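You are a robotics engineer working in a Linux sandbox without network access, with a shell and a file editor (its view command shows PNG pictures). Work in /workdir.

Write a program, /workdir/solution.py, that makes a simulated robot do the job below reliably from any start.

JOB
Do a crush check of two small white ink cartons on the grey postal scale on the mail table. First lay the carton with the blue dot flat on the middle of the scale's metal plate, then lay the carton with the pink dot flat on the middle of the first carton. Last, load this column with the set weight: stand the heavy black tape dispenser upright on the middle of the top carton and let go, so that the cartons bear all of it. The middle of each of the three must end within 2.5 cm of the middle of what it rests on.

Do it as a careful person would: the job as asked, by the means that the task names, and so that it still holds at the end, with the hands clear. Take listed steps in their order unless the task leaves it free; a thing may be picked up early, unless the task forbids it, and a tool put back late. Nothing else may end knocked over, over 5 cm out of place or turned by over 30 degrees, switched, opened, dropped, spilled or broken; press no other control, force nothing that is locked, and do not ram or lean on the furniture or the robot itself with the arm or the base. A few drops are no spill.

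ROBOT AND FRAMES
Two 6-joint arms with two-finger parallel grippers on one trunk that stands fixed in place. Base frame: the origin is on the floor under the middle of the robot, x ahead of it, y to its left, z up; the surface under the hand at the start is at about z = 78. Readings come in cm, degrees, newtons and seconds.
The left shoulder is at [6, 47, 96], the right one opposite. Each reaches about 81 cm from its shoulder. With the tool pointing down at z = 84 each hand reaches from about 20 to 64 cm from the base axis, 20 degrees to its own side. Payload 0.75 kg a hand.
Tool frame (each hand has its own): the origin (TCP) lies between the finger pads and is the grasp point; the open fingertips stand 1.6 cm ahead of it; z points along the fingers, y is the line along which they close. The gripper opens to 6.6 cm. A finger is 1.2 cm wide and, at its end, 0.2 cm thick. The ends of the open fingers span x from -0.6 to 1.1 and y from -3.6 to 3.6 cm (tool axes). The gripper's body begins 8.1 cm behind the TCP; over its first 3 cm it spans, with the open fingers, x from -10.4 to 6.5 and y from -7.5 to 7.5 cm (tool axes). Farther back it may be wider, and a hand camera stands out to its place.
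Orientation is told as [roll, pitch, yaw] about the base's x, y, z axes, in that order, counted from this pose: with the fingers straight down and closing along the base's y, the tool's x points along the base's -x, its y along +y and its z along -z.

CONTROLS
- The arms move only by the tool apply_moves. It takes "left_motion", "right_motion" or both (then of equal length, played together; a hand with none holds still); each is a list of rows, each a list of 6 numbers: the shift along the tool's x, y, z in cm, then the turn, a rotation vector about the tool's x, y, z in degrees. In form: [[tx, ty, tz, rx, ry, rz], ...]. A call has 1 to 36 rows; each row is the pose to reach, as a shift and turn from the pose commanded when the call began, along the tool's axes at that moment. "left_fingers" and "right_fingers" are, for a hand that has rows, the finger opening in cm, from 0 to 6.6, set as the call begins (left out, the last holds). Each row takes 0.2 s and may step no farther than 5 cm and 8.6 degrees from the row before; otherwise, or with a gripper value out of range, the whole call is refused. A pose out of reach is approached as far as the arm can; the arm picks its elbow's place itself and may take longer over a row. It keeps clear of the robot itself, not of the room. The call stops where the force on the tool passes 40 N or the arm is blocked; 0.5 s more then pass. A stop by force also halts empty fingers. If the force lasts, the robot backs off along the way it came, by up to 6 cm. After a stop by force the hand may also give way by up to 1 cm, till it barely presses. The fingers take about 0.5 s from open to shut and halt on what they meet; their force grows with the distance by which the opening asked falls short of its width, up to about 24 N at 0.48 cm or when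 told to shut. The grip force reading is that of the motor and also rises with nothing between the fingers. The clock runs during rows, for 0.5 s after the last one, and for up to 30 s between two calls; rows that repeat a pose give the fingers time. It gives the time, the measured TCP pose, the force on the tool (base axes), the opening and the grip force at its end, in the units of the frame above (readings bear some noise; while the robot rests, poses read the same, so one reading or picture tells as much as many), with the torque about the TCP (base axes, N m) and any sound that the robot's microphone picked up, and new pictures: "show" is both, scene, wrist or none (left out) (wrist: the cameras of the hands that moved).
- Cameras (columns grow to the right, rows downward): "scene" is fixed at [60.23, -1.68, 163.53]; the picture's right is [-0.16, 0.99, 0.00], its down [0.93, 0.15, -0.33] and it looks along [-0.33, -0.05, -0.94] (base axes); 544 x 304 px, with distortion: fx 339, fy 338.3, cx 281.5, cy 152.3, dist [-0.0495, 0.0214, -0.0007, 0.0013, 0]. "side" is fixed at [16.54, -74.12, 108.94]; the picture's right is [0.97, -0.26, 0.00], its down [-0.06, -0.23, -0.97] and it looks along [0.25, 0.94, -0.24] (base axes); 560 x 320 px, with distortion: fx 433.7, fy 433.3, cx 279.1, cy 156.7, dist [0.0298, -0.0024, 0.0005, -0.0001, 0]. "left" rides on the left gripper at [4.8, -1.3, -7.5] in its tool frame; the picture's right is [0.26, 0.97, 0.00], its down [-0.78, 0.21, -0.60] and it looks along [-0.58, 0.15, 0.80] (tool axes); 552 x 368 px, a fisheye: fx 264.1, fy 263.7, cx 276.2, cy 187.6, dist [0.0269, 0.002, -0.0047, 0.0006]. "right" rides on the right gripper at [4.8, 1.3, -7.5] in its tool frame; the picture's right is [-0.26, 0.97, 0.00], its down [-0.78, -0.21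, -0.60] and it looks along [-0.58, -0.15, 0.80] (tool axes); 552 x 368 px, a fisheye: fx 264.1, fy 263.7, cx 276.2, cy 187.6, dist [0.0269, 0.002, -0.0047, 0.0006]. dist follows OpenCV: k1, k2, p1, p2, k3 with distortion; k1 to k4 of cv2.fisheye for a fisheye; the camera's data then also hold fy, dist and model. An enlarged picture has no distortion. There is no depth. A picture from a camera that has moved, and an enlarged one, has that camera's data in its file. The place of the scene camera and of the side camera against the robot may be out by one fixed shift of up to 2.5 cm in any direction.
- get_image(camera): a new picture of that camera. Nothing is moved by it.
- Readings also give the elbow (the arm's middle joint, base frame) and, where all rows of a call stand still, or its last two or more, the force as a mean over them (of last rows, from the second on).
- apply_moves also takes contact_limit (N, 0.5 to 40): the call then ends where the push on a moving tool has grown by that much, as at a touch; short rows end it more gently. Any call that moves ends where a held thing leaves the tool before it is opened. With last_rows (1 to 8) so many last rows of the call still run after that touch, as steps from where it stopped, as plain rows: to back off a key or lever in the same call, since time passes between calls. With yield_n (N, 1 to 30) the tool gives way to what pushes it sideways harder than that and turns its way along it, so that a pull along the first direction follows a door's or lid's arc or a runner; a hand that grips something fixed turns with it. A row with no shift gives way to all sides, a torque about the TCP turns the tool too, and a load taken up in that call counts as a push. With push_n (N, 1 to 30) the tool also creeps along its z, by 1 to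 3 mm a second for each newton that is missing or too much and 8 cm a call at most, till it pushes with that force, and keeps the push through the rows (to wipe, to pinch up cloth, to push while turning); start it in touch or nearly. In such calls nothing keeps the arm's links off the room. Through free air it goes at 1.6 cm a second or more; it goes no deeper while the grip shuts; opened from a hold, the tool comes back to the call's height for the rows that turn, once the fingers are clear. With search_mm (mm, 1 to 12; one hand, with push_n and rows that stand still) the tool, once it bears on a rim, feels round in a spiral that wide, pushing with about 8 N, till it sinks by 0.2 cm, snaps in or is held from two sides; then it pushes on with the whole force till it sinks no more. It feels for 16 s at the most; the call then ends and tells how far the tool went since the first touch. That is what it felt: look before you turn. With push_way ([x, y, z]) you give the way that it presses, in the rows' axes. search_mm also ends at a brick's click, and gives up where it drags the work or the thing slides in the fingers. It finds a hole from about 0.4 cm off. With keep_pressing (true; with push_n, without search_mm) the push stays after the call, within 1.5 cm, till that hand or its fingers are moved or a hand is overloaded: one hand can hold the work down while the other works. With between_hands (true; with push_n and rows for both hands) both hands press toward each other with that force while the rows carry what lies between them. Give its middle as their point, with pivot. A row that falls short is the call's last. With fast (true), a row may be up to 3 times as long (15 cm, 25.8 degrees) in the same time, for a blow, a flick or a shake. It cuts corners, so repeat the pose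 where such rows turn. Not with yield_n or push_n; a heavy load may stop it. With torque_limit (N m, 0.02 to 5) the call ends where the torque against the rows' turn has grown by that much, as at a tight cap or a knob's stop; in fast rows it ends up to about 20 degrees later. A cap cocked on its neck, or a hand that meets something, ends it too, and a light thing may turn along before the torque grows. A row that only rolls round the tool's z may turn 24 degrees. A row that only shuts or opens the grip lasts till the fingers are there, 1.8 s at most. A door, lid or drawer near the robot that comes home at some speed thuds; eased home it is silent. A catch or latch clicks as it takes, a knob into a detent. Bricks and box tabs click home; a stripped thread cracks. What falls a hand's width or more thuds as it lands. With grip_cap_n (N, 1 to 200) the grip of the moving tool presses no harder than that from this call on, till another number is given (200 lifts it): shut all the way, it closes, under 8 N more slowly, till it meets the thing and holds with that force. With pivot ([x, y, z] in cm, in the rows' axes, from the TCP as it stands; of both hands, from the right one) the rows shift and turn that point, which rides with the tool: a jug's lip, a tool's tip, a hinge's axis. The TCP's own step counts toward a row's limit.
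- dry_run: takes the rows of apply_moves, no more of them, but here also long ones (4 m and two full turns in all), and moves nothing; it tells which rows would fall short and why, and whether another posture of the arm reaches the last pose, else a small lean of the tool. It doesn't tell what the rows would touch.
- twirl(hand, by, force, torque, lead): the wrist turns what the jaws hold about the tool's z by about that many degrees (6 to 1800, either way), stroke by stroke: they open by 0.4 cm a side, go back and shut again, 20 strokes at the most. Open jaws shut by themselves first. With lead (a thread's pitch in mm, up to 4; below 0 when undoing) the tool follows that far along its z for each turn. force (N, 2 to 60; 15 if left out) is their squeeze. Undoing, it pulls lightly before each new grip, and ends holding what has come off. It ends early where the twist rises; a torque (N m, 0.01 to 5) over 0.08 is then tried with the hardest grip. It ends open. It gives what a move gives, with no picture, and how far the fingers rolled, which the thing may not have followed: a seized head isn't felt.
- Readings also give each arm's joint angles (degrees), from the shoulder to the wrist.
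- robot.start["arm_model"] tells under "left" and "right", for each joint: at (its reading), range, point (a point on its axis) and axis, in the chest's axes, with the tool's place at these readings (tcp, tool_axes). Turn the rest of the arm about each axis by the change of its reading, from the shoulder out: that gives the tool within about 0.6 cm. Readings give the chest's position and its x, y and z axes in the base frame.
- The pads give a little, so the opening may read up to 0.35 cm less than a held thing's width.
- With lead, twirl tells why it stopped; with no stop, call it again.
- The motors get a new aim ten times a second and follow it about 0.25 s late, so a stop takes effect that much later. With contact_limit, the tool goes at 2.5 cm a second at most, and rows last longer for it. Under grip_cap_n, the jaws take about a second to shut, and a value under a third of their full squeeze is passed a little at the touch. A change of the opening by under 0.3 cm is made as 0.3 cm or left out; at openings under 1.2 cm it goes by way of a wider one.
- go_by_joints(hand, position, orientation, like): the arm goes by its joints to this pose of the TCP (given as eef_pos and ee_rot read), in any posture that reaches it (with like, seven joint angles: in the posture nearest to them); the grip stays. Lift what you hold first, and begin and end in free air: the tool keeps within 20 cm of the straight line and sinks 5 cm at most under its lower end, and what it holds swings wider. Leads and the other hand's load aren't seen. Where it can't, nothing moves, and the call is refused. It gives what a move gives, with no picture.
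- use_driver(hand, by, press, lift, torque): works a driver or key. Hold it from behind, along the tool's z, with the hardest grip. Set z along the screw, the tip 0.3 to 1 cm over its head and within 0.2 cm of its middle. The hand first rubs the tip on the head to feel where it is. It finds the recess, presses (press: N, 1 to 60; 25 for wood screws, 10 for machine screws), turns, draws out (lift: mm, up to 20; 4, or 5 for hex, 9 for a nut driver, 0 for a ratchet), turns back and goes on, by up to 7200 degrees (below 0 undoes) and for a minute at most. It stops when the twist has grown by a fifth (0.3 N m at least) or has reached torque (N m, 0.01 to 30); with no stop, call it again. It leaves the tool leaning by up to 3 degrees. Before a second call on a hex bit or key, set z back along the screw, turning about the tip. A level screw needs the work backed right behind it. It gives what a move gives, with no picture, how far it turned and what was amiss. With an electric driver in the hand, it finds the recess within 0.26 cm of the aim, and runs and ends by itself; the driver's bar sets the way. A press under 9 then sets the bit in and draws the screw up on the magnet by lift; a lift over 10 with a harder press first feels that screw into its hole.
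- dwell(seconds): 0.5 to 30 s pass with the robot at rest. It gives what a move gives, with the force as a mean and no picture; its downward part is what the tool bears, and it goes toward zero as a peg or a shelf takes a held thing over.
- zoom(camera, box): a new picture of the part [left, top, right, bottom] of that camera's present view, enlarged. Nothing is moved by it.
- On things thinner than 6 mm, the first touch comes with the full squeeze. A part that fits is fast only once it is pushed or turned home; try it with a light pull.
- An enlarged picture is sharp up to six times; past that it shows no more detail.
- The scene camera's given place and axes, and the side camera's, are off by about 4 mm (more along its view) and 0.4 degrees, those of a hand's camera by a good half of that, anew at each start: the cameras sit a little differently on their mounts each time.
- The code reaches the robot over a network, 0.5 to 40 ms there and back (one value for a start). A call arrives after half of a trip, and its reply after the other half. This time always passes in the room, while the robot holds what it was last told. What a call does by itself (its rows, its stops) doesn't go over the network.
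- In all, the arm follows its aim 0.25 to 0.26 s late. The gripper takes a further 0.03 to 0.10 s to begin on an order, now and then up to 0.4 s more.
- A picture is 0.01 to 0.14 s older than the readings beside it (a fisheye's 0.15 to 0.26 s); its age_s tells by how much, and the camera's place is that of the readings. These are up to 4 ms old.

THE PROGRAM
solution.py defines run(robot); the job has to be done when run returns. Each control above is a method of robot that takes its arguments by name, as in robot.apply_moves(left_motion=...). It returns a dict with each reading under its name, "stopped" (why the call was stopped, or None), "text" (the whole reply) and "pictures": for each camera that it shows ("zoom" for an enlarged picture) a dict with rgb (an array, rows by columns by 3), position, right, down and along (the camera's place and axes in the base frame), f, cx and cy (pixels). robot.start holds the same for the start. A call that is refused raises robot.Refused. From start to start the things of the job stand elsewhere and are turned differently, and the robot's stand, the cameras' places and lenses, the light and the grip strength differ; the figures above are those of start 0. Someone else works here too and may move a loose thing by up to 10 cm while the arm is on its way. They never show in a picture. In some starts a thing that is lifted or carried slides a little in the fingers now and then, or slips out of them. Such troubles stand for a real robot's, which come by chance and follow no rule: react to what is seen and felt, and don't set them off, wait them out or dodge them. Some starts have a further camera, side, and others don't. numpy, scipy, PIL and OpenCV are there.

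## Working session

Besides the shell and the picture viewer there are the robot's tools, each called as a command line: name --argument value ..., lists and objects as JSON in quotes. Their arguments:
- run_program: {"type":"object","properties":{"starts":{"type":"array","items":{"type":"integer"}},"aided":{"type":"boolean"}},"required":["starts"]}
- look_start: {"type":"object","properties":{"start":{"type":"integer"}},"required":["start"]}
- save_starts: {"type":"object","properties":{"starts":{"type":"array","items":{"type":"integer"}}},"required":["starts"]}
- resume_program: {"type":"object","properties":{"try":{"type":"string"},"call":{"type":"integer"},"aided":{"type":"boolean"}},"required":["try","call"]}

Start 0 reads:
time: 0.0
left_eef_pos: [28.75, 4.1, 107.57]
left_ee_rot: [0.7, 0.4, 0.0]
left_ft_force: [-0.5, 0.4, 0.2]
left_moment: [0.01, 0.04, -0.06]
left_opening: 6.59
left_grip_force: 0.1
left_joint angles: [62.1, 29.8, 0.0, 43.8, 0.0, 107.2, 62.0]
left_elbow: [15.39, 29.3, 119.12]
right_eef_pos: [35.67, -21.88, 106.29]
right_ee_rot: [-0.4, 0.4, 0.1]
right_ft_force: [0.0, -0.9, 0.1]
right_moment: [0.04, -0.04, -0.01]
right_opening: 6.59
right_grip_force: 0.1
right_joint angles: [40.3, 6.1, 0.0, 81.9, 0.0, 92.7, 40.2]
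right_elbow: [13.0, -41.12, 125.21]
chest position: [-0.02, 0.0, 96.0]
chest axes: [[1.0, 0.0004, 0.0], [-0.0004, 1.0, 0.0], [0.0, 0.0, 1.0]]
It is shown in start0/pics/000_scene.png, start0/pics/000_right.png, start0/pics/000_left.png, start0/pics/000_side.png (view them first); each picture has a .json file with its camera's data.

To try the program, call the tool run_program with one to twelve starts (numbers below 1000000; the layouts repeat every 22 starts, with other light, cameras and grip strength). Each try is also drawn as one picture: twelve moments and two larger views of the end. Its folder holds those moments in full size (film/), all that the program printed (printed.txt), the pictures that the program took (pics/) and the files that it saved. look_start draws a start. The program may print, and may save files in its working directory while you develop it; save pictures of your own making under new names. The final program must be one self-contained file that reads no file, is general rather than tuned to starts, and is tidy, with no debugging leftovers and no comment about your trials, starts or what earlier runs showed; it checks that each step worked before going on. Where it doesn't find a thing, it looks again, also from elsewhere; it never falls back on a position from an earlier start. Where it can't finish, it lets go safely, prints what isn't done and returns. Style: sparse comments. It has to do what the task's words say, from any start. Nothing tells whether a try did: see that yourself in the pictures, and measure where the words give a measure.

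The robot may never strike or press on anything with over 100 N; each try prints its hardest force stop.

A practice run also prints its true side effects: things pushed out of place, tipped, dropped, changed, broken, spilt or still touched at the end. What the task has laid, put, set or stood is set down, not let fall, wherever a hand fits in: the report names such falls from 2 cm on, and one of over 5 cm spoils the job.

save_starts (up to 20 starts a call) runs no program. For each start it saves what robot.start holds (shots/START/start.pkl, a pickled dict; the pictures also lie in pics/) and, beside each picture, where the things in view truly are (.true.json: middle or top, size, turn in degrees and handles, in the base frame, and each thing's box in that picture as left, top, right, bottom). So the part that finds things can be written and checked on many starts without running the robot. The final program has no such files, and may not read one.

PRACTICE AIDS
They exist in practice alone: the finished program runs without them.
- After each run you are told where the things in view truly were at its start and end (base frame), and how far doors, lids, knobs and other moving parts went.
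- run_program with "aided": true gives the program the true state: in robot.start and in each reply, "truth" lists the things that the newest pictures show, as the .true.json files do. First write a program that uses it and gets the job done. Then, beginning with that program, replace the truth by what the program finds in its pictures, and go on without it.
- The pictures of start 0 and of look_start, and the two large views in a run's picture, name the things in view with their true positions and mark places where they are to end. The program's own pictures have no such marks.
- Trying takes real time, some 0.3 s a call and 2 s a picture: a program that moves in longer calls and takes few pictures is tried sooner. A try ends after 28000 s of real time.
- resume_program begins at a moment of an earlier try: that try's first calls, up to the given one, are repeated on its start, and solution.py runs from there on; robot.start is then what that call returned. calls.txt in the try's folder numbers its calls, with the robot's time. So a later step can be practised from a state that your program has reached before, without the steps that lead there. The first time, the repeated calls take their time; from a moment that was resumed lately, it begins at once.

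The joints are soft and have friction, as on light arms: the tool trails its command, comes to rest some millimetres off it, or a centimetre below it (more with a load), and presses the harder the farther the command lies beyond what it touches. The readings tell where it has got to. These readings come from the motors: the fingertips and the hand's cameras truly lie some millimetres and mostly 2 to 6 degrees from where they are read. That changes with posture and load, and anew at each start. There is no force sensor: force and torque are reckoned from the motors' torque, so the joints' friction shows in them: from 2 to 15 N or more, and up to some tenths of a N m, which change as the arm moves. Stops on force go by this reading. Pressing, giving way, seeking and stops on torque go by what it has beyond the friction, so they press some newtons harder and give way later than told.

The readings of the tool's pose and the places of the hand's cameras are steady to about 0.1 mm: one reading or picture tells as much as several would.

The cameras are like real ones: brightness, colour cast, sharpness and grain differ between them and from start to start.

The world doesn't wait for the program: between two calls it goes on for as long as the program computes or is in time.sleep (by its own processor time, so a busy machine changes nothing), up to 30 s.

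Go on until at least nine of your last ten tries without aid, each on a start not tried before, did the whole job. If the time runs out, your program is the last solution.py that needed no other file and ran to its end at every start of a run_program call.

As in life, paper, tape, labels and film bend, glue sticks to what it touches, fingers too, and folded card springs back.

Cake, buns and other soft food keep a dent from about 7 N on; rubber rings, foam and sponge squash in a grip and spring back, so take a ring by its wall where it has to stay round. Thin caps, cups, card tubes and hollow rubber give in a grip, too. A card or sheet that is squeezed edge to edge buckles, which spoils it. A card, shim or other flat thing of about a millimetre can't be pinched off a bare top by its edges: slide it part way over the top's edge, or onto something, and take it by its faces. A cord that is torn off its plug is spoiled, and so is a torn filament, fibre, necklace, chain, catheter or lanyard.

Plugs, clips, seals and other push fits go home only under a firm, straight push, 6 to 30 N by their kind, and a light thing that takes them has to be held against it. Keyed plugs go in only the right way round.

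```bash
cd /workdir; ls -laR . | head -50; cat start0/pics/*.json
```

```text
.:
total 16
drwxr-xr-x  4 agent agent 4096 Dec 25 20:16 .
drwxr-xr-x 22 root  root  4096 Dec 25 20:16 ..
drwxr-xr-x  2 agent agent 4096 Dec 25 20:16 pics
drwxr-xr-x  3 agent agent 4096 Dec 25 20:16 start0

./pics:
total 8
drwxr-xr-x 2 agent agent 4096 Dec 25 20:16 .
drwxr-xr-x 4 agent agent 4096 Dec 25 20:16 ..

./start0:
total 12
drwxr-xr-x 3 agent agent 4096 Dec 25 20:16 .
drwxr-xr-x 4 agent agent 4096 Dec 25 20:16 ..
drwxr-xr-x 2 agent agent 4096 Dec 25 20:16 pics

./start0/pics:
total 1028
drwxr-xr-x 2 agent agent   4096 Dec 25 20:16 .
drwxr-xr-x 3 agent agent   4096 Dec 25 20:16 ..
-rw-r--r-- 1 agent agent    267 Jan  1  1970 000_left.json
-rw-r--r-- 1 agent agent 264503 Jan  1  1970 000_left.png
-rw-r--r-- 1 agent agent    274 Jan  1  1970 000_right.json
-rw-r--r-- 1 agent agent 278032 Jan  1  1970 000_right.png
-rw-r--r-- 1 agent agent    273 Jan  1  1970 000_scene.json
-rw-r--r-- 1 agent agent 233178 Jan  1  1970 000_scene.png
-rw-r--r-- 1 agent agent    275 Jan  1  1970 000_side.json
-rw-r--r-- 1 agent agent 247731 Jan  1  1970 000_side.png
{"position": [24.04, 2.74, 115.1], "right": [-0.2559, 0.9666, 0.0139], "down": [0.7791, 0.1976, 0.595], "along": [0.5724, 0.163, -0.8036], "f": 264.1, "cx": 276.2, "cy": 187.6, "fy": 263.7, "dist": [0.0269, 0.002, -0.0047, 0.0006], "model": "fisheye", "age_s": 0.232}{"position": [30.96, -20.45, 113.91], "right": [0.2552, 0.9669, -0.0082], "down": [0.7799, -0.2008, 0.5928], "along": [0.5715, -0.1577, -0.8053], "f": 264.1, "cx": 276.2, "cy": 187.6, "fy": 263.7, "dist": [0.0269, 0.002, -0.0047, 0.0006], "model": "fisheye", "age_s": 0.242}{"position": [60.23, -1.68, 163.53], "right": [-0.1558, 0.9878, 0.0], "down": [0.931, 0.1469, -0.3342], "along": [-0.3301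, -0.0521, -0.9425], "f": 339.0, "cx": 281.5, "cy": 152.3, "fy": 338.3, "dist": [-0.0495, 0.0214, -0.0007, 0.0013, 0], "model": "radial", "age_s": 0.03}{"position": [16.54, -74.12, 108.94], "right": [0.9661, -0.2581, 0.0], "down": [-0.0627, -0.2345, -0.9701], "along": [0.2504, 0.9372, -0.2428], "f": 433.7, "cx": 279.1, "cy": 156.7, "fy": 433.3, "dist": [0.0298, -0.0024, 0.0005, -0.0001, 0], "model": "radial", "age_s": 0.03}
```

View /workdir/start0/pics/000_scene.png

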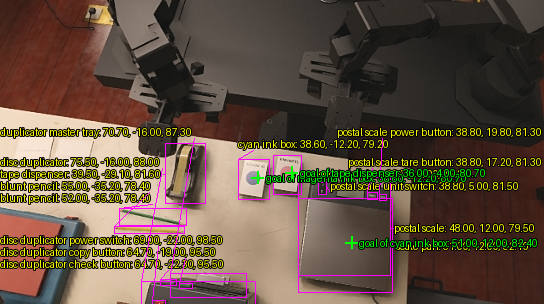

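View /workdir/start0/pics/000_right.png

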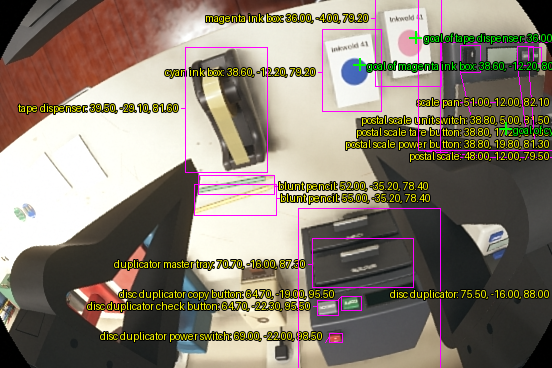

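View /workdir/start0/pics/000_left.png

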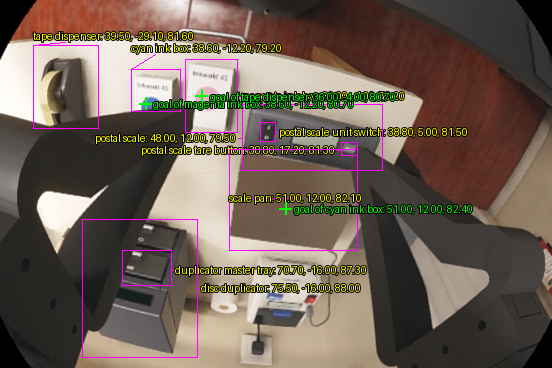

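View /workdir/start0/pics/000_side.png

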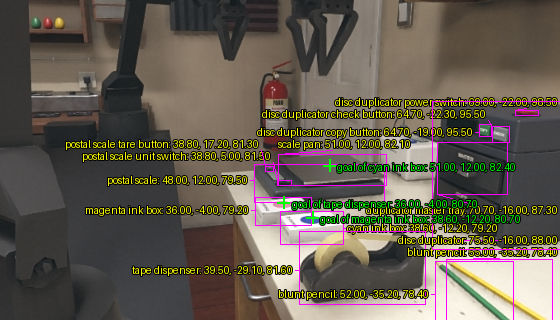

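save_starts --starts '[0,1,2,3,4,5,6,7,8,9,10,11,12,13,14,15,16,17,18,19]'

```text
shots/0: start.pkl, pics/000_scene.true.json, pics/000_right.true.json, pics/000_left.true.json, pics/000_side.true.json
shots/1: start.pkl, pics/000_scene.true.json, pics/000_right.true.json, pics/000_left.true.json, pics/000_side.true.json
shots/2: start.pkl, pics/000_scene.true.json, pics/000_right.true.json, pics/000_left.true.json, pics/000_side.true.json
shots/3: start.pkl, pics/000_scene.true.json, pics/000_right.true.json, pics/000_left.true.json, pics/000_side.true.json
shots/4: start.pkl, pics/000_scene.true.json, pics/000_right.true.json, pics/000_left.true.json, pics/000_side.true.json
shots/5: start.pkl, pics/000_scene.true.json, pics/000_right.true.json, pics/000_left.true.json, pics/000_side.true.json
shots/6: start.pkl, pics/000_scene.true.json, pics/000_right.true.json, pics/000_left.true.json, pics/000_side.true.json
shots/7: start.pkl, pics/000_scene.true.json, pics/000_right.true.json, pics/000_left.true.json, pics/000_side.true.json
shots/8: start.pkl, pics/000_scene.true.json, pics/000_right.true.json, pics/000_left.true.json, pics/000_side.true.json
shots/9: start.pkl, pics/000_scene.true.json, pics/000_right.true.json, pics/000_left.true.json, pics/000_side.true.json
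shots/10: start.pkl, pics/000_scene.true.json, pics/000_right.true.json, pics/000_left.true.json, pics/000_side.true.json
shots/11: start.pkl, pics/000_scene.true.json, pics/000_right.true.json, pics/000_left.true.json, pics/000_side.true.json
shots/12: start.pkl, pics/000_scene.true.json, pics/000_right.true.json, pics/000_left.true.json, pics/000_side.true.json
shots/13: start.pkl, pics/000_scene.true.json, pics/000_right.true.json, pics/000_left.true.json, pics/000_side.true.json
shots/14: start.pkl, pics/000_scene.true.json, pics/000_right.true.json, pics/000_left.true.json, pics/000_side.true.json
shots/15: start.pkl, pics/000_scene.true.json, pics/000_right.true.json, pics/000_left.true.json, pics/000_side.true.json
shots/16: start.pkl, pics/000_scene.true.json, pics/000_right.true.json, pics/000_left.true.json, pics/000_side.true.json
shots/17: start.pkl, pics/000_scene.true.json, pics/000_right.true.json, pics/000_left.true.json, pics/000_side.true.json
shots/18: start.pkl, pics/000_scene.true.json, pics/000_right.true.json, pics/000_left.true.json, pics/000_side.true.json
shots/19: start.pkl, pics/000_scene.true.json, pics/000_right.true.json, pics/000_left.true.json, pics/000_side.true.json
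```

```bash
cd /workdir; nproc; free -g; python3 -V; python3 -c "import cv2, scipy, numpy; print(cv2.__version__, scipy.__version__, numpy.__version__)"; pip list 2>/dev/null
```

```text
2
               total        used        free      shared  buff/cache   available
Mem:               3           0           3           0           0           3
Swap:              0           0           0
Python 3.13.15
4.12.0 1.16.1 2.3.5
```

```bash
cd /workdir; ls shots/0 shots/0/pics; cat shots/0/pics/000_scene.true.json; echo; python3 -c "
import pickle
d=pickle.load(open('shots/0/start.pkl','rb'))
for k,v in d.items():
    if k=='pictures':
        for c,p in v.items(): print(c,{a:(b if a!='rgb' else b.shape) for a,b in p.items()})
    else: print(k,repr(v))
"
```

```text
shots/0:
pics
start.pkl

shots/0/pics:
000_left.json
000_left.png
000_left.true.json
000_right.json
000_right.png
000_right.true.json
000_scene.json
000_scene.png
000_scene.true.json
000_side.json
000_side.png
000_side.true.json
{"time_s": 0.0, "things": [{"name": "cyan ink box", "centre": [38.6, -12.2, 79.2], "size": [6.0, 9.0, 2.4], "yaw": 90.0, "tilt": 0, "foot_top_z": [78.0, 80.4], "box": [238, 159, 269, 199]}, {"name": "postal scale pan", "top": [51.0, 12.0, 82.4], "size": [20.0, 18.0], "yaw": -90.0}, {"name": "magenta ink box", "centre": [36.0, -4.0, 79.2], "size": [6.0, 9.0, 2.4], "yaw": 90.0, "tilt": 0, "foot_top_z": [78.0, 80.4], "box": [273, 155, 301, 194]}, {"name": "tape dispenser", "centre": [39.5, -29.1, 81.6], "size": [15.0, 5.8, 7.2], "yaw": -180.0, "tilt": 0, "foot_top_z": [78.0, 85.2], "box": [165, 143, 205, 203]}, {"name": "postal scale unit switch", "centre": [38.8, 5.0, 81.5], "handles": [[37.8, 5.0, 81.9]], "moves": "turns", "axis": [0.0, -1.0, 0.0], "pivot": [38.8, 5.0, 81.4], "now":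 -7.0, "shut_open": [-7.0, 7.0], "box": [318, 182, 326, 194]}, {"name": "postal scale tare button", "centre": [38.8, 17.2, 81.3], "handles": [[38.8, 17.2, 81.6]], "moves": "slides", "axis": [0.0, 0.0, -1.0], "now": -0.0, "shut_open": [0.0, 0.2], "box": [367, 192, 377, 199]}, {"name": "disc duplicator check button", "centre": [64.7, -22.3, 95.5], "handles": [[64.4, -22.3, 95.5]], "moves": "slides", "axis": [1.0, 0.0, 0.0], "now": -0.0, "shut_open": [0.0, 0.2], "box": [160, 279, 176, 285]}, {"name": "disc duplicator copy button", "centre": [64.7, -19.0, 95.5], "handles": [[64.4, -19.0, 95.5]], "moves": "slides", "axis": [1.0, 0.0, 0.0], "now": -0.0, "shut_open": [0.0, 0.2], "box": [179, 283, 192, 288]}, {"name": "postal scale power button", "centre": [38.8, 19.8, 81.3], "handles": [[38.8, 19.8, 81.6]], "moves": "slides", "axis": [0.0, 0.0, -1.0], "now": -0.0, "shut_open": [0.0, 0.2], "box": [379, 194, 386, 200]}, {"name": "disc duplicator power switch", "centre": [69.0, -22.0, 98.5], "handles": [[68.0, -22.0, 98.9]], "moves": "turns", "axis": [0.0, -1.0, 0.0], "pivot": [69.0, -22.0, 98.4], "now": -7.0, "shut_open": [-7.0, 7.0], "box": [152, 300, 165, 314]}, {"name": "scale pan", "centre": [51.0, 12.0, 82.1], "moves": "slides", "axis": [0.0, 0.0, -1.0], "now": 0.05, "shut_open": [-0.1, 0.7], "box": [298, 198, 392, 292]}, {"name": "postal scale", "centre": [48.0, 12.0, 79.5], "size": [20.0, 24.0, 3.0], "yaw": -90.0, "tilt": 0, "foot_top_z": [78.0, 81.0], "box": [298, 177, 390, 275]}, {"name": "blunt pencil", "centre": [52.0, -35.2, 78.4], "size": [17.5, 0.7, 0.7], "yaw": -93.0, "tilt": 0, "foot_top_z": [78.0, 78.7], "box": [119, 208, 186, 225]}, {"name": "blunt pencil", "centre": [55.0, -35.2, 78.4], "size": [17.5, 0.7, 0.7], "yaw": -84.0, "tilt": 0, "foot_top_z": [78.0, 78.7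], "box": [114, 226, 184, 233]}, {"name": "duplicator master tray", "centre": [70.7, -16.0, 87.3], "handles": [[63.1, -16.0, 88.2]], "moves": "slides", "axis": [-1.0, 0.0, 0.0], "now": 0.0, "shut_open": [0.0, 14.5], "box": [170, 273, 246, 297]}, {"name": "disc duplicator", "centre": [75.5, -16.0, 88.0], "size": [18.0, 21.0, 20.0], "yaw": -90.0, "tilt": 0, "foot_top_z": [78.0, 98.0], "box": [141, 281, 255, 315]}]}
stopped None
text 'time: 0.0\nleft_eef_pos: [28.75, 4.1, 107.57]\nleft_ee_rot: [0.7, 0.4, 0.0]\nleft_ft_force: [-0.5, 0.4, 0.2]\nleft_moment: [0.01, 0.04, -0.06]\nleft_opening: 6.59\nleft_grip_force: 0.1\nleft_joint angles: [62.1, 29.8, 0.0, 43.8, 0.0, 107.2, 62.0]\nleft_elbow: [15.39, 29.3, 119.12]\nright_eef_pos: [35.67, -21.88, 106.29]\nright_ee_rot: [-0.4, 0.4, 0.1]\nright_ft_force: [0.0, -0.9, 0.1]\nright_moment: [0.04, -0.04, -0.01]\nright_opening: 6.59\nright_grip_force: 0.1\nright_joint angles: [40.3, 6.1, 0.0, 81.9, 0.0, 92.7, 40.2]\nright_elbow: [13.0, -41.12, 125.21]\nchest position: [-0.02, 0.0, 96.0]\nchest axes: [[1.0, 0.0004, 0.0], [-0.0004, 1.0, 0.0], [0.0, 0.0, 1.0]]'
time 0.0
left_eef_pos [28.75, 4.1, 107.57]
left_ee_rot [0.7, 0.4, 0.0]
left_ft_force [-0.5, 0.4, 0.2]
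left_moment [0.01, 0.04, -0.06]
left_opening 6.59
left_grip_force 0.1
left_joint angles [62.1, 29.8, 0.0, 43.8, 0.0, 107.2, 62.0]
left_elbow [15.39, 29.3, 119.12]
right_eef_pos [35.67, -21.88, 106.29]
right_ee_rot [-0.4, 0.4, 0.1]
right_ft_force [0.0, -0.9, 0.1]
right_moment [0.04, -0.04, -0.01]
right_opening 6.59
right_grip_force 0.1
right_joint angles [40.3, 6.1, 0.0, 81.9, 0.0, 92.7, 40.2]
right_elbow [13.0, -41.12, 125.21]
chest position [-0.02, 0.0, 96.0]
chest axes [[1.0, 0.0004, 0.0], [-0.0004, 1.0, 0.0], [0.0, 0.0, 1.0]]
scene {'position': array([ 60.23,  -1.68, 163.53]), 'right': array([-0.1558,  0.9878,  0.    ]), 'down': array([ 0.931 ,  0.1469, -0.3342]), 'along': array([-0.3301, -0.0521, -0.9425]), 'f': 339.0, 'cx': 281.5, 'cy': 152.3, 'fy': 338.3, 'dist': array([-0.0495,  0.0214, -0.0007,  0.0013,  0.    ]), 'model': 'radial', 'age_s': 0.03, 'rgb': (304, 544, 3)}
right {'position': array([ 30.96, -20.45, 113.91]), 'right': array([ 0.2552,  0.9669, -0.0082]), 'down': array([ 0.7799, -0.2008,  0.5928]), 'along': array([ 0.5715, -0.1577, -0.8053]), 'f': 264.1, 'cx': 276.2, 'cy': 187.6, 'fy': 263.7, 'dist': array([ 0.0269,  0.002 , -0.0047,  0.0006]), 'model': 'fisheye', 'age_s': 0.242, 'rgb': (368, 552, 3)}
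left {'position': array([ 24.04,   2.74, 115.1 ]), 'right': array([-0.2559,  0.9666,  0.0139]), 'down': array([0.7791, 0.1976, 0.595 ]), 'along': array([ 0.5724,  0.163 , -0.8036]), 'f': 264.1, 'cx': 276.2, 'cy': 187.6, 'fy': 263.7, 'dist': array([ 0.0269,  0.002 , -0.0047,  0.0006]), 'model': 'fisheye', 'age_s': 0.232, 'rgb': (368, 552, 3)}
side {'position': array([ 16.54, -74.12, 108.94]), 'right': array([ 0.9661, -0.2581,  0.    ]), 'down': array([-0.0627, -0.2345, -0.9701]), 'along': array([ 0.2504,  0.9372, -0.2428]), 'f': 433.7, 'cx': 279.1, 'cy': 156.7, 'fy': 433.3, 'dist': array([ 0.0298, -0.0024,  0.0005, -0.0001,  0.    ]), 'model': 'radial', 'age_s': 0.03, 'rgb': (320, 560, 3)}
arm_model {'left': {'at': [62.06, 29.8, 0.0, 43.79, 0.04, 107.23, 61.99], 'range': [[-175.0, 175.0], [-104.0, 70.0], [0.0, 0.0], [2.0, 178.0], [-175.0, 175.0], [-105.0, 126.0], [-175.0, 175.0]], 'point': [[6.0, 47.0, -4.81], [6.0, 47.0, 0.0], [6.0, 47.0, 0.0], [15.41, 29.26, 23.07], [24.4, 12.31, 28.72], [28.89, 3.84, 31.54], [28.81, 3.97, 21.07]], 'axis': [[0.0, 0.0, -1.0], [0.8835, 0.4685, 0.0], [0.0, 0.0, 0.0], [0.8835, 0.4685, 0.0], [-0.4494, 0.8475, -0.2824], [0.8835, 0.4684, -0.0006], [0.0072, -0.0124, 0.9999]], 'slides': [False, False, False, False, False, False, False], 'tcp': [28.75, 4.08, 11.57], 'tool_axes': [[-1.0, 0.0005, 0.0064], [0.0006, 0.9999, 0.0124], [-0.0064, 0.0124, -0.9999]]}, 'right': {'at': [40.27, 6.09, 0.0, 81.88, -0.02, 92.68, 40.19], 'range': [[-175.0, 175.0], [-104.0, 70.0], [0.0, 0.0], [2.0, 178.0], [-175.0, 175.0], [-105.0, 126.0], [-175.0, 175.0]], 'point': [[6.0, -47.0, -4.8], [6.0, -47.0, 0.0], [6.0, -47.0, 0.0], [12.95, -41.12, 29.2], [28.2, -28.2, 29.91], [35.82, -21.74, 30.26], [35.74, -21.82, 19.79]], 'axis': [[0.0, 0.0, 1.0], [-0.6463, 0.7631, 0.0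], [0.0, 0.0, 0.0], [-0.6463, 0.7631, 0.0], [0.7626, 0.6459, 0.0355], [-0.6463, 0.7631, -0.0003], [-0.0083, -0.0075, -0.9999]], 'slides': [False, False, False, False, False, False, False], 'tcp': [35.66, -21.89, 10.29], 'tool_axes': [[-1.0, -0.0005, 0.0075], [-0.0006, 1.0, -0.0075], [-0.0075, -0.0075, -0.9999]]}}
```

save_starts --starts '[20,21,22,23,24,25,26,27,28,29,30,31,32,33,34,35,36,37,38,39]'

```text
shots/20: start.pkl, pics/000_scene.true.json, pics/000_right.true.json, pics/000_left.true.json, pics/000_side.true.json
shots/21: start.pkl, pics/000_scene.true.json, pics/000_right.true.json, pics/000_left.true.json, pics/000_side.true.json
shots/22: start.pkl, pics/000_scene.true.json, pics/000_right.true.json, pics/000_left.true.json, pics/000_side.true.json
shots/23: start.pkl, pics/000_scene.true.json, pics/000_right.true.json, pics/000_left.true.json, pics/000_side.true.json
shots/24: start.pkl, pics/000_scene.true.json, pics/000_right.true.json, pics/000_left.true.json, pics/000_side.true.json
shots/25: start.pkl, pics/000_scene.true.json, pics/000_right.true.json, pics/000_left.true.json, pics/000_side.true.json
shots/26: start.pkl, pics/000_scene.true.json, pics/000_right.true.json, pics/000_left.true.json, pics/000_side.true.json
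shots/27: start.pkl, pics/000_scene.true.json, pics/000_right.true.json, pics/000_left.true.json, pics/000_side.true.json
shots/28: start.pkl, pics/000_scene.true.json, pics/000_right.true.json, pics/000_left.true.json, pics/000_side.true.json
shots/29: start.pkl, pics/000_scene.true.json, pics/000_right.true.json, pics/000_left.true.json, pics/000_side.true.json
shots/30: start.pkl, pics/000_scene.true.json, pics/000_right.true.json, pics/000_left.true.json, pics/000_side.true.json
shots/31: start.pkl, pics/000_scene.true.json, pics/000_right.true.json, pics/000_left.true.json, pics/000_side.true.json
shots/32: start.pkl, pics/000_scene.true.json, pics/000_right.true.json, pics/000_left.true.json, pics/000_side.true.json
shots/33: start.pkl, pics/000_scene.true.json, pics/000_right.true.json, pics/000_left.true.json, pics/000_side.true.json
shots/34: start.pkl, pics/000_scene.true.json, pics/000_right.true.json, pics/000_left.true.json, pics/000_side.true.json
shots/35: start.pkl, pics/000_scene.true.json, pics/000_right.true.json, pics/000_left.true.json, pics/000_side.true.json
shots/36: start.pkl, pics/000_scene.true.json, pics/000_right.true.json, pics/000_left.true.json, pics/000_side.true.json
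shots/37: start.pkl, pics/000_scene.true.json, pics/000_right.true.json, pics/000_left.true.json, pics/000_side.true.json
shots/38: start.pkl, pics/000_scene.true.json, pics/000_right.true.json, pics/000_left.true.json, pics/000_side.true.json
shots/39: start.pkl, pics/000_scene.true.json, pics/000_right.true.json, pics/000_left.true.json, pics/000_side.true.json
```

```bash
cd /workdir; mkdir -p dev; cat > dev/summ.py <<'E'
import json,pickle,glob,numpy as np
for s in range(40):
    T={}
    for f in glob.glob(f'shots/{s}/pics/*.true.json'):
        for t in json.load(open(f))['things']: T[t['name']]=t
    d=pickle.load(open(f'shots/{s}/start.pkl','rb'))
    def g(n):
        t=T.get(n)
        if not t: return 'NONE'
        return f"{t.get('centre',t.get('top'))} {t['yaw']} {t['size']}"
    print(s,'C',g('cyan ink box'),'M',g('magenta ink box'),'\n   T',g('tape dispenser'),'P',g('postal scale pan'),'\n   ',d['left_eef_pos'],d['right_eef_pos'],list(d['pictures']),d['pictures']['scene']['position'], d['chest position'])
E
python3 dev/summ.py
```

```text
0 C [38.6, -12.2, 79.2] 90.0 [6.0, 9.0, 2.4] M [36.0, -4.0, 79.2] 90.0 [6.0, 9.0, 2.4] 
   T [39.5, -29.1, 81.6] -180.0 [15.0, 5.8, 7.2] P [51.0, 12.0, 82.4] -90.0 [20.0, 18.0] 
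    [28.75, 4.1, 107.57] [35.67, -21.88, 106.29] ['scene', 'right', 'left', 'side'] [ 60.23  -1.68 163.53] [-0.02, 0.0, 96.0]
1 C [39.9, -10.4, 79.2] 90.0 [6.0, 9.0, 2.4] M [47.9, 0.1, 79.2] 90.0 [6.0, 9.0, 2.4] 
   T [37.1, -21.3, 81.6] -180.0 [15.0, 5.8, 7.2] P [51.0, 17.0, 82.4] -90.0 [20.0, 18.0] 
    [33.57, 11.37, 102.89] [40.95, -20.41, 99.62] ['scene', 'right', 'left', 'side'] [ 44.18  12.25 168.62] [0.01, 0.01, 95.99]
2 C [33.7, -7.9, 79.2] 90.0 [6.0, 9.0, 2.4] M [56.2, 2.2, 79.2] 90.0 [6.0, 9.0, 2.4] 
   T [39.2, -20.2, 81.6] -180.0 [15.0, 5.8, 7.2] P [51.0, 17.0, 82.4] -90.0 [20.0, 18.0] 
    [33.2, 12.43, 105.33] [26.13, -12.56, 108.31] ['scene', 'right', 'left', 'side'] [ 56.14  18.91 162.29] [0.01, 0.01, 95.99]
3 C [37.6, -2.0, 79.2] 90.0 [6.0, 9.0, 2.4] M [54.4, 2.1, 79.2] 90.0 [6.0, 9.0, 2.4] 
   T [50.8, -12.9, 81.6] -180.0 [15.0, 5.8, 7.2] P [56.0, 17.0, 82.4] -90.0 [20.0, 18.0] 
    [31.37, 16.51, 106.22] [27.86, -8.21, 107.98] ['scene', 'right', 'left', 'side'] [ 64.85  -6.25 161.69] [-0.01, -0.0, 95.99]
4 C [33.5, 0.7, 79.2] 90.0 [6.0, 9.0, 2.4] M [51.6, 0.6, 79.2] 90.0 [6.0, 9.0, 2.4] 
   T [54.5, -9.1, 81.6] -180.0 [15.0, 5.8, 7.2] P [51.0, 22.0, 82.4] -90.0 [20.0, 18.0] 
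    [38.97, 15.14, 95.6] [33.5, -11.37, 98.03] ['scene', 'right', 'left', 'side'] [ 16.33  23.88 169.36] [0.02, 0.01, 96.0]
5 C [36.8, -3.2, 79.2] 90.0 [6.0, 9.0, 2.4] M [55.4, -4.9, 79.2] 90.0 [6.0, 9.0, 2.4] 
   T [43.2, -19.1, 81.6] -180.0 [15.0, 5.8, 7.2] P [51.0, 12.0, 82.4] -90.0 [20.0, 18.0] 
    [32.51, 14.09, 104.43] [32.04, -15.12, 103.94] ['scene', 'right', 'left', 'side'] [ 56.37   9.22 162.47] [0.01, 0.0, 95.99]
6 C [38.0, -10.5, 79.2] 90.0 [6.0, 9.0, 2.4] M [43.0, -3.2, 79.2] 90.0 [6.0, 9.0, 2.4] 
   T [36.4, -21.7, 81.6] -180.0 [15.0, 5.8, 7.2] P [51.0, 12.0, 82.4] -90.0 [20.0, 18.0] 
    [27.68, 8.85, 106.84] [34.57, -23.56, 103.1] ['scene', 'right', 'left', 'side'] [  9.43  -8.46 162.46] [-0.0, 0.0, 96.01]
7 C [34.2, -5.3, 79.2] 90.0 [6.0, 9.0, 2.4] M [47.7, -1.8, 79.2] 90.0 [6.0, 9.0, 2.4] 
   T [40.2, -12.6, 81.6] -180.0 [15.0, 5.8, 7.2] P [51.0, 17.0, 82.4] -90.0 [20.0, 18.0] 
    [32.57, 13.88, 103.89] [37.01, -19.45, 98.81] ['scene', 'right', 'left', 'side'] [ 12.15   0.52 162.12] [0.01, 0.02, 96.0]
8 C [44.8, -7.6, 79.2] 90.0 [6.0, 9.0, 2.4] M [55.6, -20.2, 79.2] 90.0 [6.0, 9.0, 2.4] 
   T [41.9, -17.9, 81.6] -180.0 [15.0, 5.8, 7.2] P [51.0, 12.0, 82.4] -90.0 [20.0, 18.0] 
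    [34.26, 8.79, 102.1] [35.9, -21.48, 100.12] ['scene', 'right', 'left', 'side'] [ 77.15   8.57 199.06] [0.0, -0.0, 96.01]
9 C [45.2, -1.1, 79.2] 90.0 [6.0, 9.0, 2.4] M [56.4, -11.6, 79.2] 90.0 [6.0, 9.0, 2.4] 
   T [36.4, -9.9, 81.6] -180.0 [15.0, 5.8, 7.2] P [51.0, 17.0, 82.4] -90.0 [20.0, 18.0] 
    [33.57, 11.35, 103.71] [26.93, -10.68, 106.22] ['scene', 'right', 'left', 'side'] [ 64.95  18.4  165.82] [-0.0, -0.01, 96.01]
10 C [39.5, -3.9, 79.2] 90.0 [6.0, 9.0, 2.4] M [53.6, 2.3, 79.2] 90.0 [6.0, 9.0, 2.4] 
   T [52.6, -12.3, 81.6] -180.0 [15.0, 5.8, 7.2] P [51.0, 17.0, 82.4] -90.0 [20.0, 18.0] 
    [32.17, 14.87, 104.81] [33.76, -10.66, 98.54] ['scene', 'right', 'left', 'side'] [ 61.03  -3.19 165.12] [-0.02, 0.01, 96.02]
11 C [33.6, -14.5, 79.2] 90.0 [6.0, 9.0, 2.4] M [50.9, 0.9, 79.2] 90.0 [6.0, 9.0, 2.4] 
   T [39.3, -25.4, 81.6] -180.0 [15.0, 5.8, 7.2] P [51.0, 17.0, 82.4] -90.0 [20.0, 18.0] 
    [33.63, 11.2, 103.96] [38.09, -17.18, 99.37] ['scene', 'right', 'left', 'side'] [ 63.49  23.25 197.14] [0.01, -0.01, 96.01]
12 C [32.9, -1.9, 79.2] 90.0 [6.0, 9.0, 2.4] M [46.4, 1.2, 79.2] 90.0 [6.0, 9.0, 2.4] 
   T [44.4, -12.9, 81.6] -180.0 [15.0, 5.8, 7.2] P [51.0, 17.0, 82.4] -90.0 [20.0, 18.0] 
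    [33.43, 11.74, 100.97] [37.45, -18.65, 100.6] ['scene', 'right', 'left', 'side'] [ 69.12  19.27 193.91] [0.01, -0.01, 95.98]
13 C [37.9, 5.2, 79.2] 90.0 [6.0, 9.0, 2.4] M [56.5, 6.0, 79.2] 90.0 [6.0, 9.0, 2.4] 
   T [46.5, -6.7, 81.6] -180.0 [15.0, 5.8, 7.2] P [51.0, 22.0, 82.4] -90.0 [20.0, 18.0] 
    [26.09, 12.65, 108.43] [33.07, -12.66, 102.04] ['scene', 'right', 'left', 'side'] [ 46.16  20.77 164.24] [0.01, 0.02, 96.03]
14 C [42.3, -4.8, 79.2] 90.0 [6.0, 9.0, 2.4] M [58.9, 1.4, 79.2] 90.0 [6.0, 9.0, 2.4] 
   T [43.3, -13.5, 81.6] -180.0 [15.0, 5.8, 7.2] P [51.0, 17.0, 82.4] -90.0 [20.0, 18.0] 
    [33.55, 11.38, 104.31] [31.96, -15.27, 106.53] ['scene', 'right', 'left', 'side'] [ 60.78  -0.56 163.96] [-0.0, 0.0, 96.0]
15 C [33.9, -16.1, 79.2] 90.0 [6.0, 9.0, 2.4] M [50.5, -9.3, 79.2] 90.0 [6.0, 9.0, 2.4] 
   T [41.6, -23.8, 81.6] -180.0 [15.0, 5.8, 7.2] P [51.0, 12.0, 82.4] -90.0 [20.0, 18.0] 
    [35.08, 4.99, 102.9] [35.82, -21.62, 106.35] ['scene', 'right', 'left', 'side'] [ 55.53  12.93 162.14] [-0.0, -0.01, 96.0]
16 C [34.9, -13.5, 79.2] 90.0 [6.0, 9.0, 2.4] M [56.9, -19.3, 79.2] 90.0 [6.0, 9.0, 2.4] 
   T [41.1, -33.2, 81.6] -180.0 [15.0, 5.8, 7.2] P [51.0, 12.0, 82.4] -90.0 [20.0, 18.0] 
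    [35.21, 4.14, 101.45] [35.77, -30.95, 105.06] ['scene', 'right', 'left', 'side'] [ 54.52  11.38 165.44] [0.0, 0.0, 96.01]
17 C [43.8, -8.9, 79.2] 90.0 [6.0, 9.0, 2.4] M [58.3, -17.4, 79.2] 90.0 [6.0, 9.0, 2.4] 
   T [36.9, -30.4, 81.6] -180.0 [15.0, 5.8, 7.2] P [51.0, 12.0, 82.4] -90.0 [20.0, 18.0] 
    [35.18, 3.52, 95.51] [39.12, -30.7, 107.68] ['scene', 'right', 'left', 'side'] [ 42.95  -6.94 169.28] [0.01, -0.02, 95.99]
18 C [36.7, -2.7, 79.2] 90.0 [6.0, 9.0, 2.4] M [57.3, -14.7, 79.2] 90.0 [6.0, 9.0, 2.4] 
   T [35.8, -18.4, 81.6] -180.0 [15.0, 5.8, 7.2] P [51.0, 17.0, 82.4] -90.0 [20.0, 18.0] 
    [33.24, 12.23, 100.76] [35.95, -21.44, 101.42] ['scene', 'right', 'left', 'side'] [ 51.69   9.31 170.91] [0.0, 0.0, 95.99]
19 C [32.8, -13.1, 79.2] 90.0 [6.0, 9.0, 2.4] M [55.5, -6.2, 79.2] 90.0 [6.0, 9.0, 2.4] 
   T [39.5, -32.5, 81.6] -180.0 [15.0, 5.8, 7.2] P [51.0, 12.0, 82.4] -90.0 [20.0, 18.0] 
    [35.1, 4.11, 95.56] [35.51, -22.08, 106.68] ['scene', 'right', 'left', 'side'] [ 62.26  -6.93 164.48] [0.0, -0.01, 96.0]
20 C [32.9, -7.8, 79.2] 90.0 [6.0, 9.0, 2.4] M [47.8, -4.5, 79.2] 90.0 [6.0, 9.0, 2.4] 
   T [37.9, -20.6, 81.6] -180.0 [15.0, 5.8, 7.2] P [51.0, 12.0, 82.4] -90.0 [20.0, 18.0] 
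    [32.79, 13.37, 104.49] [36.92, -19.69, 99.72] ['scene', 'right', 'left', 'side'] [ 60.5    4.09 160.68] [-0.0, -0.02, 96.0]
21 C [32.3, -2.7, 79.2] 90.0 [6.0, 9.0, 2.4] M [55.2, 2.7, 79.2] 90.0 [6.0, 9.0, 2.4] 
   T [43.9, -10.3, 81.6] -180.0 [15.0, 5.8, 7.2] P [51.0, 17.0, 82.4] -90.0 [20.0, 18.0] 
    [31.01, 17.12, 106.9] [27.31, -9.83, 106.44] ['scene', 'right', 'left', 'side'] [ 45.99  25.45 200.33] [0.0, -0.01, 95.99]
22 C [38.6, -12.2, 79.2] 90.0 [6.0, 9.0, 2.4] M [36.0, -4.0, 79.2] 90.0 [6.0, 9.0, 2.4] 
   T [39.5, -29.1, 81.6] -180.0 [15.0, 5.8, 7.2] P [51.0, 12.0, 82.4] -90.0 [20.0, 18.0] 
    [28.06, 7.33, 108.3] [34.78, -23.32, 106.04] ['scene', 'right', 'left', 'side'] [ 49.23  -1.3  166.49] [0.02, 0.01, 95.99]
23 C [39.9, -10.4, 79.2] 90.0 [6.0, 9.0, 2.4] M [47.9, 0.1, 79.2] 90.0 [6.0, 9.0, 2.4] 
   T [37.1, -21.3, 81.6] -180.0 [15.0, 5.8, 7.2] P [51.0, 17.0, 82.4] -90.0 [20.0, 18.0] 
    [26.28, 12.36, 107.73] [37.47, -18.54, 100.31] ['scene', 'right', 'left', 'side'] [ 62.45  14.88 163.79] [-0.0, 0.01, 95.99]
24 C [33.7, -7.9, 79.2] 90.0 [6.0, 9.0, 2.4] M [56.2, 2.2, 79.2] 90.0 [6.0, 9.0, 2.4] 
   T [39.2, -20.2, 81.6] -180.0 [15.0, 5.8, 7.2] P [51.0, 17.0, 82.4] -90.0 [20.0, 18.0] 
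    [34.01, 9.94, 100.85] [31.97, -15.18, 106.26] ['scene', 'right', 'left', 'side'] [ 25.42  23.13 163.84] [-0.01, 0.03, 96.02]
25 C [37.6, -2.0, 79.2] 90.0 [6.0, 9.0, 2.4] M [54.4, 2.1, 79.2] 90.0 [6.0, 9.0, 2.4] 
   T [50.8, -12.9, 81.6] -180.0 [15.0, 5.8, 7.2] P [56.0, 17.0, 82.4] -90.0 [20.0, 18.0] 
    [32.91, 13.15, 102.73] [26.57, -11.71, 106.96] ['scene', 'right', 'left', 'side'] [ 55.04   7.64 165.69] [-0.02, -0.0, 96.0]
26 C [33.5, 0.7, 79.2] 90.0 [6.0, 9.0, 2.4] M [51.6, 0.6, 79.2] 90.0 [6.0, 9.0, 2.4] 
   T [54.5, -9.1, 81.6] -180.0 [15.0, 5.8, 7.2] P [51.0, 22.0, 82.4] -90.0 [20.0, 18.0] 
    [39.65, 24.2, 101.43] [33.52, -11.31, 99.11] ['scene', 'right', 'left', 'side'] [ 49.64 -12.5  168.29] [-0.02, -0.0, 96.0]
27 C [36.8, -3.2, 79.2] 90.0 [6.0, 9.0, 2.4] M [55.4, -4.9, 79.2] 90.0 [6.0, 9.0, 2.4] 
   T [43.2, -19.1, 81.6] -180.0 [15.0, 5.8, 7.2] P [51.0, 12.0, 82.4] -90.0 [20.0, 18.0] 
    [27.54, 9.08, 105.89] [32.26, -14.6, 100.77] ['scene', 'right', 'left', 'side'] [ 57.01  -2.78 162.84] [-0.01, -0.01, 95.97]
28 C [38.0, -10.5, 79.2] 90.0 [6.0, 9.0, 2.4] M [43.0, -3.2, 79.2] 90.0 [6.0, 9.0, 2.4] 
   T [36.4, -21.7, 81.6] -180.0 [15.0, 5.8, 7.2] P [51.0, 12.0, 82.4] -90.0 [20.0, 18.0] 
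    [27.69, 8.75, 105.11] [42.9, -29.68, 104.34] ['scene', 'right', 'left', 'side'] [ 62.69 -14.45 160.44] [-0.0, -0.02, 96.01]
29 C [34.2, -5.3, 79.2] 90.0 [6.0, 9.0, 2.4] M [47.7, -1.8, 79.2] 90.0 [6.0, 9.0, 2.4] 
   T [40.2, -12.6, 81.6] -180.0 [15.0, 5.8, 7.2] P [51.0, 17.0, 82.4] -90.0 [20.0, 18.0] 
    [31.35, 16.48, 105.92] [32.55, -13.93, 99.87] ['scene', 'right', 'left', 'side'] [ 44.61  14.91 165.17] [0.02, 0.01, 95.99]
30 C [44.8, -7.6, 79.2] 90.0 [6.0, 9.0, 2.4] M [55.6, -20.2, 79.2] 90.0 [6.0, 9.0, 2.4] 
   T [41.9, -17.9, 81.6] -180.0 [15.0, 5.8, 7.2] P [51.0, 12.0, 82.4] -90.0 [20.0, 18.0] 
    [34.65, 7.28, 103.6] [43.44, -33.37, 104.19] ['scene', 'right', 'left', 'side'] [ 39.73 -21.76 166.35] [0.0, 0.01, 95.99]
31 C [45.2, -1.1, 79.2] 90.0 [6.0, 9.0, 2.4] M [56.4, -11.6, 79.2] 90.0 [6.0, 9.0, 2.4] 
   T [36.4, -9.9, 81.6] -180.0 [15.0, 5.8, 7.2] P [51.0, 17.0, 82.4] -90.0 [20.0, 18.0] 
    [27.03, 10.6, 106.25] [32.12, -14.86, 100.96] ['scene', 'right', 'left', 'side'] [ 40.58  17.83 171.23] [0.0, -0.0, 95.99]
32 C [39.5, -3.9, 79.2] 90.0 [6.0, 9.0, 2.4] M [53.6, 2.3, 79.2] 90.0 [6.0, 9.0, 2.4] 
   T [52.6, -12.3, 81.6] -180.0 [15.0, 5.8, 7.2] P [51.0, 17.0, 82.4] -90.0 [20.0, 18.0] 
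    [40.36, 22.39, 101.8] [32.28, -14.59, 104.04] ['scene', 'right', 'left', 'side'] [ 57.04   3.57 166.87] [0.01, 0.0, 96.01]
33 C [33.6, -14.5, 79.2] 90.0 [6.0, 9.0, 2.4] M [50.9, 0.9, 79.2] 90.0 [6.0, 9.0, 2.4] 
   T [39.3, -25.4, 81.6] -180.0 [15.0, 5.8, 7.2] P [51.0, 17.0, 82.4] -90.0 [20.0, 18.0] 
    [34.38, 8.43, 102.37] [35.21, -22.56, 99.84] ['scene', 'right', 'left', 'side'] [ 52.08   7.18 166.28] [-0.0, -0.01, 96.01]
34 C [32.9, -1.9, 79.2] 90.0 [6.0, 9.0, 2.4] M [46.4, 1.2, 79.2] 90.0 [6.0, 9.0, 2.4] 
   T [44.4, -12.9, 81.6] -180.0 [15.0, 5.8, 7.2] P [51.0, 17.0, 82.4] -90.0 [20.0, 18.0] 
    [37.27, 18.96, 101.92] [33.22, -12.36, 103.78] ['scene', 'right', 'left', 'side'] [ 39.94   5.48 166.33] [0.0, 0.01, 96.0]
35 C [37.9, 5.2, 79.2] 90.0 [6.0, 9.0, 2.4] M [56.5, 6.0, 79.2] 90.0 [6.0, 9.0, 2.4] 
   T [46.5, -6.7, 81.6] -180.0 [15.0, 5.8, 7.2] P [51.0, 22.0, 82.4] -90.0 [20.0, 18.0] 
    [34.67, 23.43, 103.56] [27.39, -9.5, 106.66] ['scene', 'right', 'left', 'side'] [ 31.71  16.08 165.72] [-0.02, 0.01, 95.98]
36 C [42.3, -4.8, 79.2] 90.0 [6.0, 9.0, 2.4] M [58.9, 1.4, 79.2] 90.0 [6.0, 9.0, 2.4] 
   T [43.3, -13.5, 81.6] -180.0 [15.0, 5.8, 7.2] P [51.0, 17.0, 82.4] -90.0 [20.0, 18.0] 
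    [27.35, 9.79, 108.0] [33.23, -12.29, 101.26] ['scene', 'right', 'left', 'side'] [ 65.86   1.61 162.41] [-0.01, 0.01, 95.99]
37 C [33.9, -16.1, 79.2] 90.0 [6.0, 9.0, 2.4] M [50.5, -9.3, 79.2] 90.0 [6.0, 9.0, 2.4] 
   T [41.6, -23.8, 81.6] -180.0 [15.0, 5.8, 7.2] P [51.0, 12.0, 82.4] -90.0 [20.0, 18.0] 
    [28.01, 7.75, 105.26] [34.33, -23.87, 101.76] ['scene', 'right', 'left', 'side'] [ 38.28   8.35 166.03] [-0.0, 0.01, 96.0]
38 C [34.9, -13.5, 79.2] 90.0 [6.0, 9.0, 2.4] M [56.9, -19.3, 79.2] 90.0 [6.0, 9.0, 2.4] 
   T [41.1, -33.2, 81.6] -180.0 [15.0, 5.8, 7.2] P [51.0, 12.0, 82.4] -90.0 [20.0, 18.0] 
    [34.97, 5.77, 100.41] [34.96, -34.44, 99.83] ['scene', 'right', 'left', 'side'] [ 54.43   8.43 166.17] [0.02, -0.0, 96.0]
39 C [43.8, -8.9, 79.2] 90.0 [6.0, 9.0, 2.4] M [58.3, -17.4, 79.2] 90.0 [6.0, 9.0, 2.4] 
   T [36.9, -30.4, 81.6] -180.0 [15.0, 5.8, 7.2] P [51.0, 12.0, 82.4] -90.0 [20.0, 18.0] 
    [35.25, 2.94, 99.8] [40.02, -33.27, 98.64] ['scene', 'right', 'left', 'side'] [ 43.61  -3.94 169.23] [0.02, 0.02, 96.02]
```

```bash
cd /workdir; cat > dev/mont.py <<'E'
import pickle,numpy as np,cv2,sys
cam=sys.argv[1]; ids=[int(a) for a in sys.argv[3:]]
ims=[]
for s in ids:
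    d=pickle.load(open(f'shots/{s}/start.pkl','rb'))
    if cam not in d['pictures']: continue
    im=d['pictures'][cam]['rgb'][:,:,::-1].copy(); cv2.putText(im,str(s),(5,20),0,0.7,(0,255,0),2); ims.append(im)
while len(ims)%3: ims.append(ims[0]*0)
cv2.imwrite(sys.argv[2],np.vstack([np.hstack(ims[i:i+3]) for i in range(0,len(ims),3)]))
E
python3 dev/mont.py scene dev/m1.png 0 1 2 3 4 5 6 7 8 9 10 11; python3 dev/mont.py scene dev/m2.png 12 13 14 15 16 17 18 19 20 21 22 23
```

```text
(no output)
```

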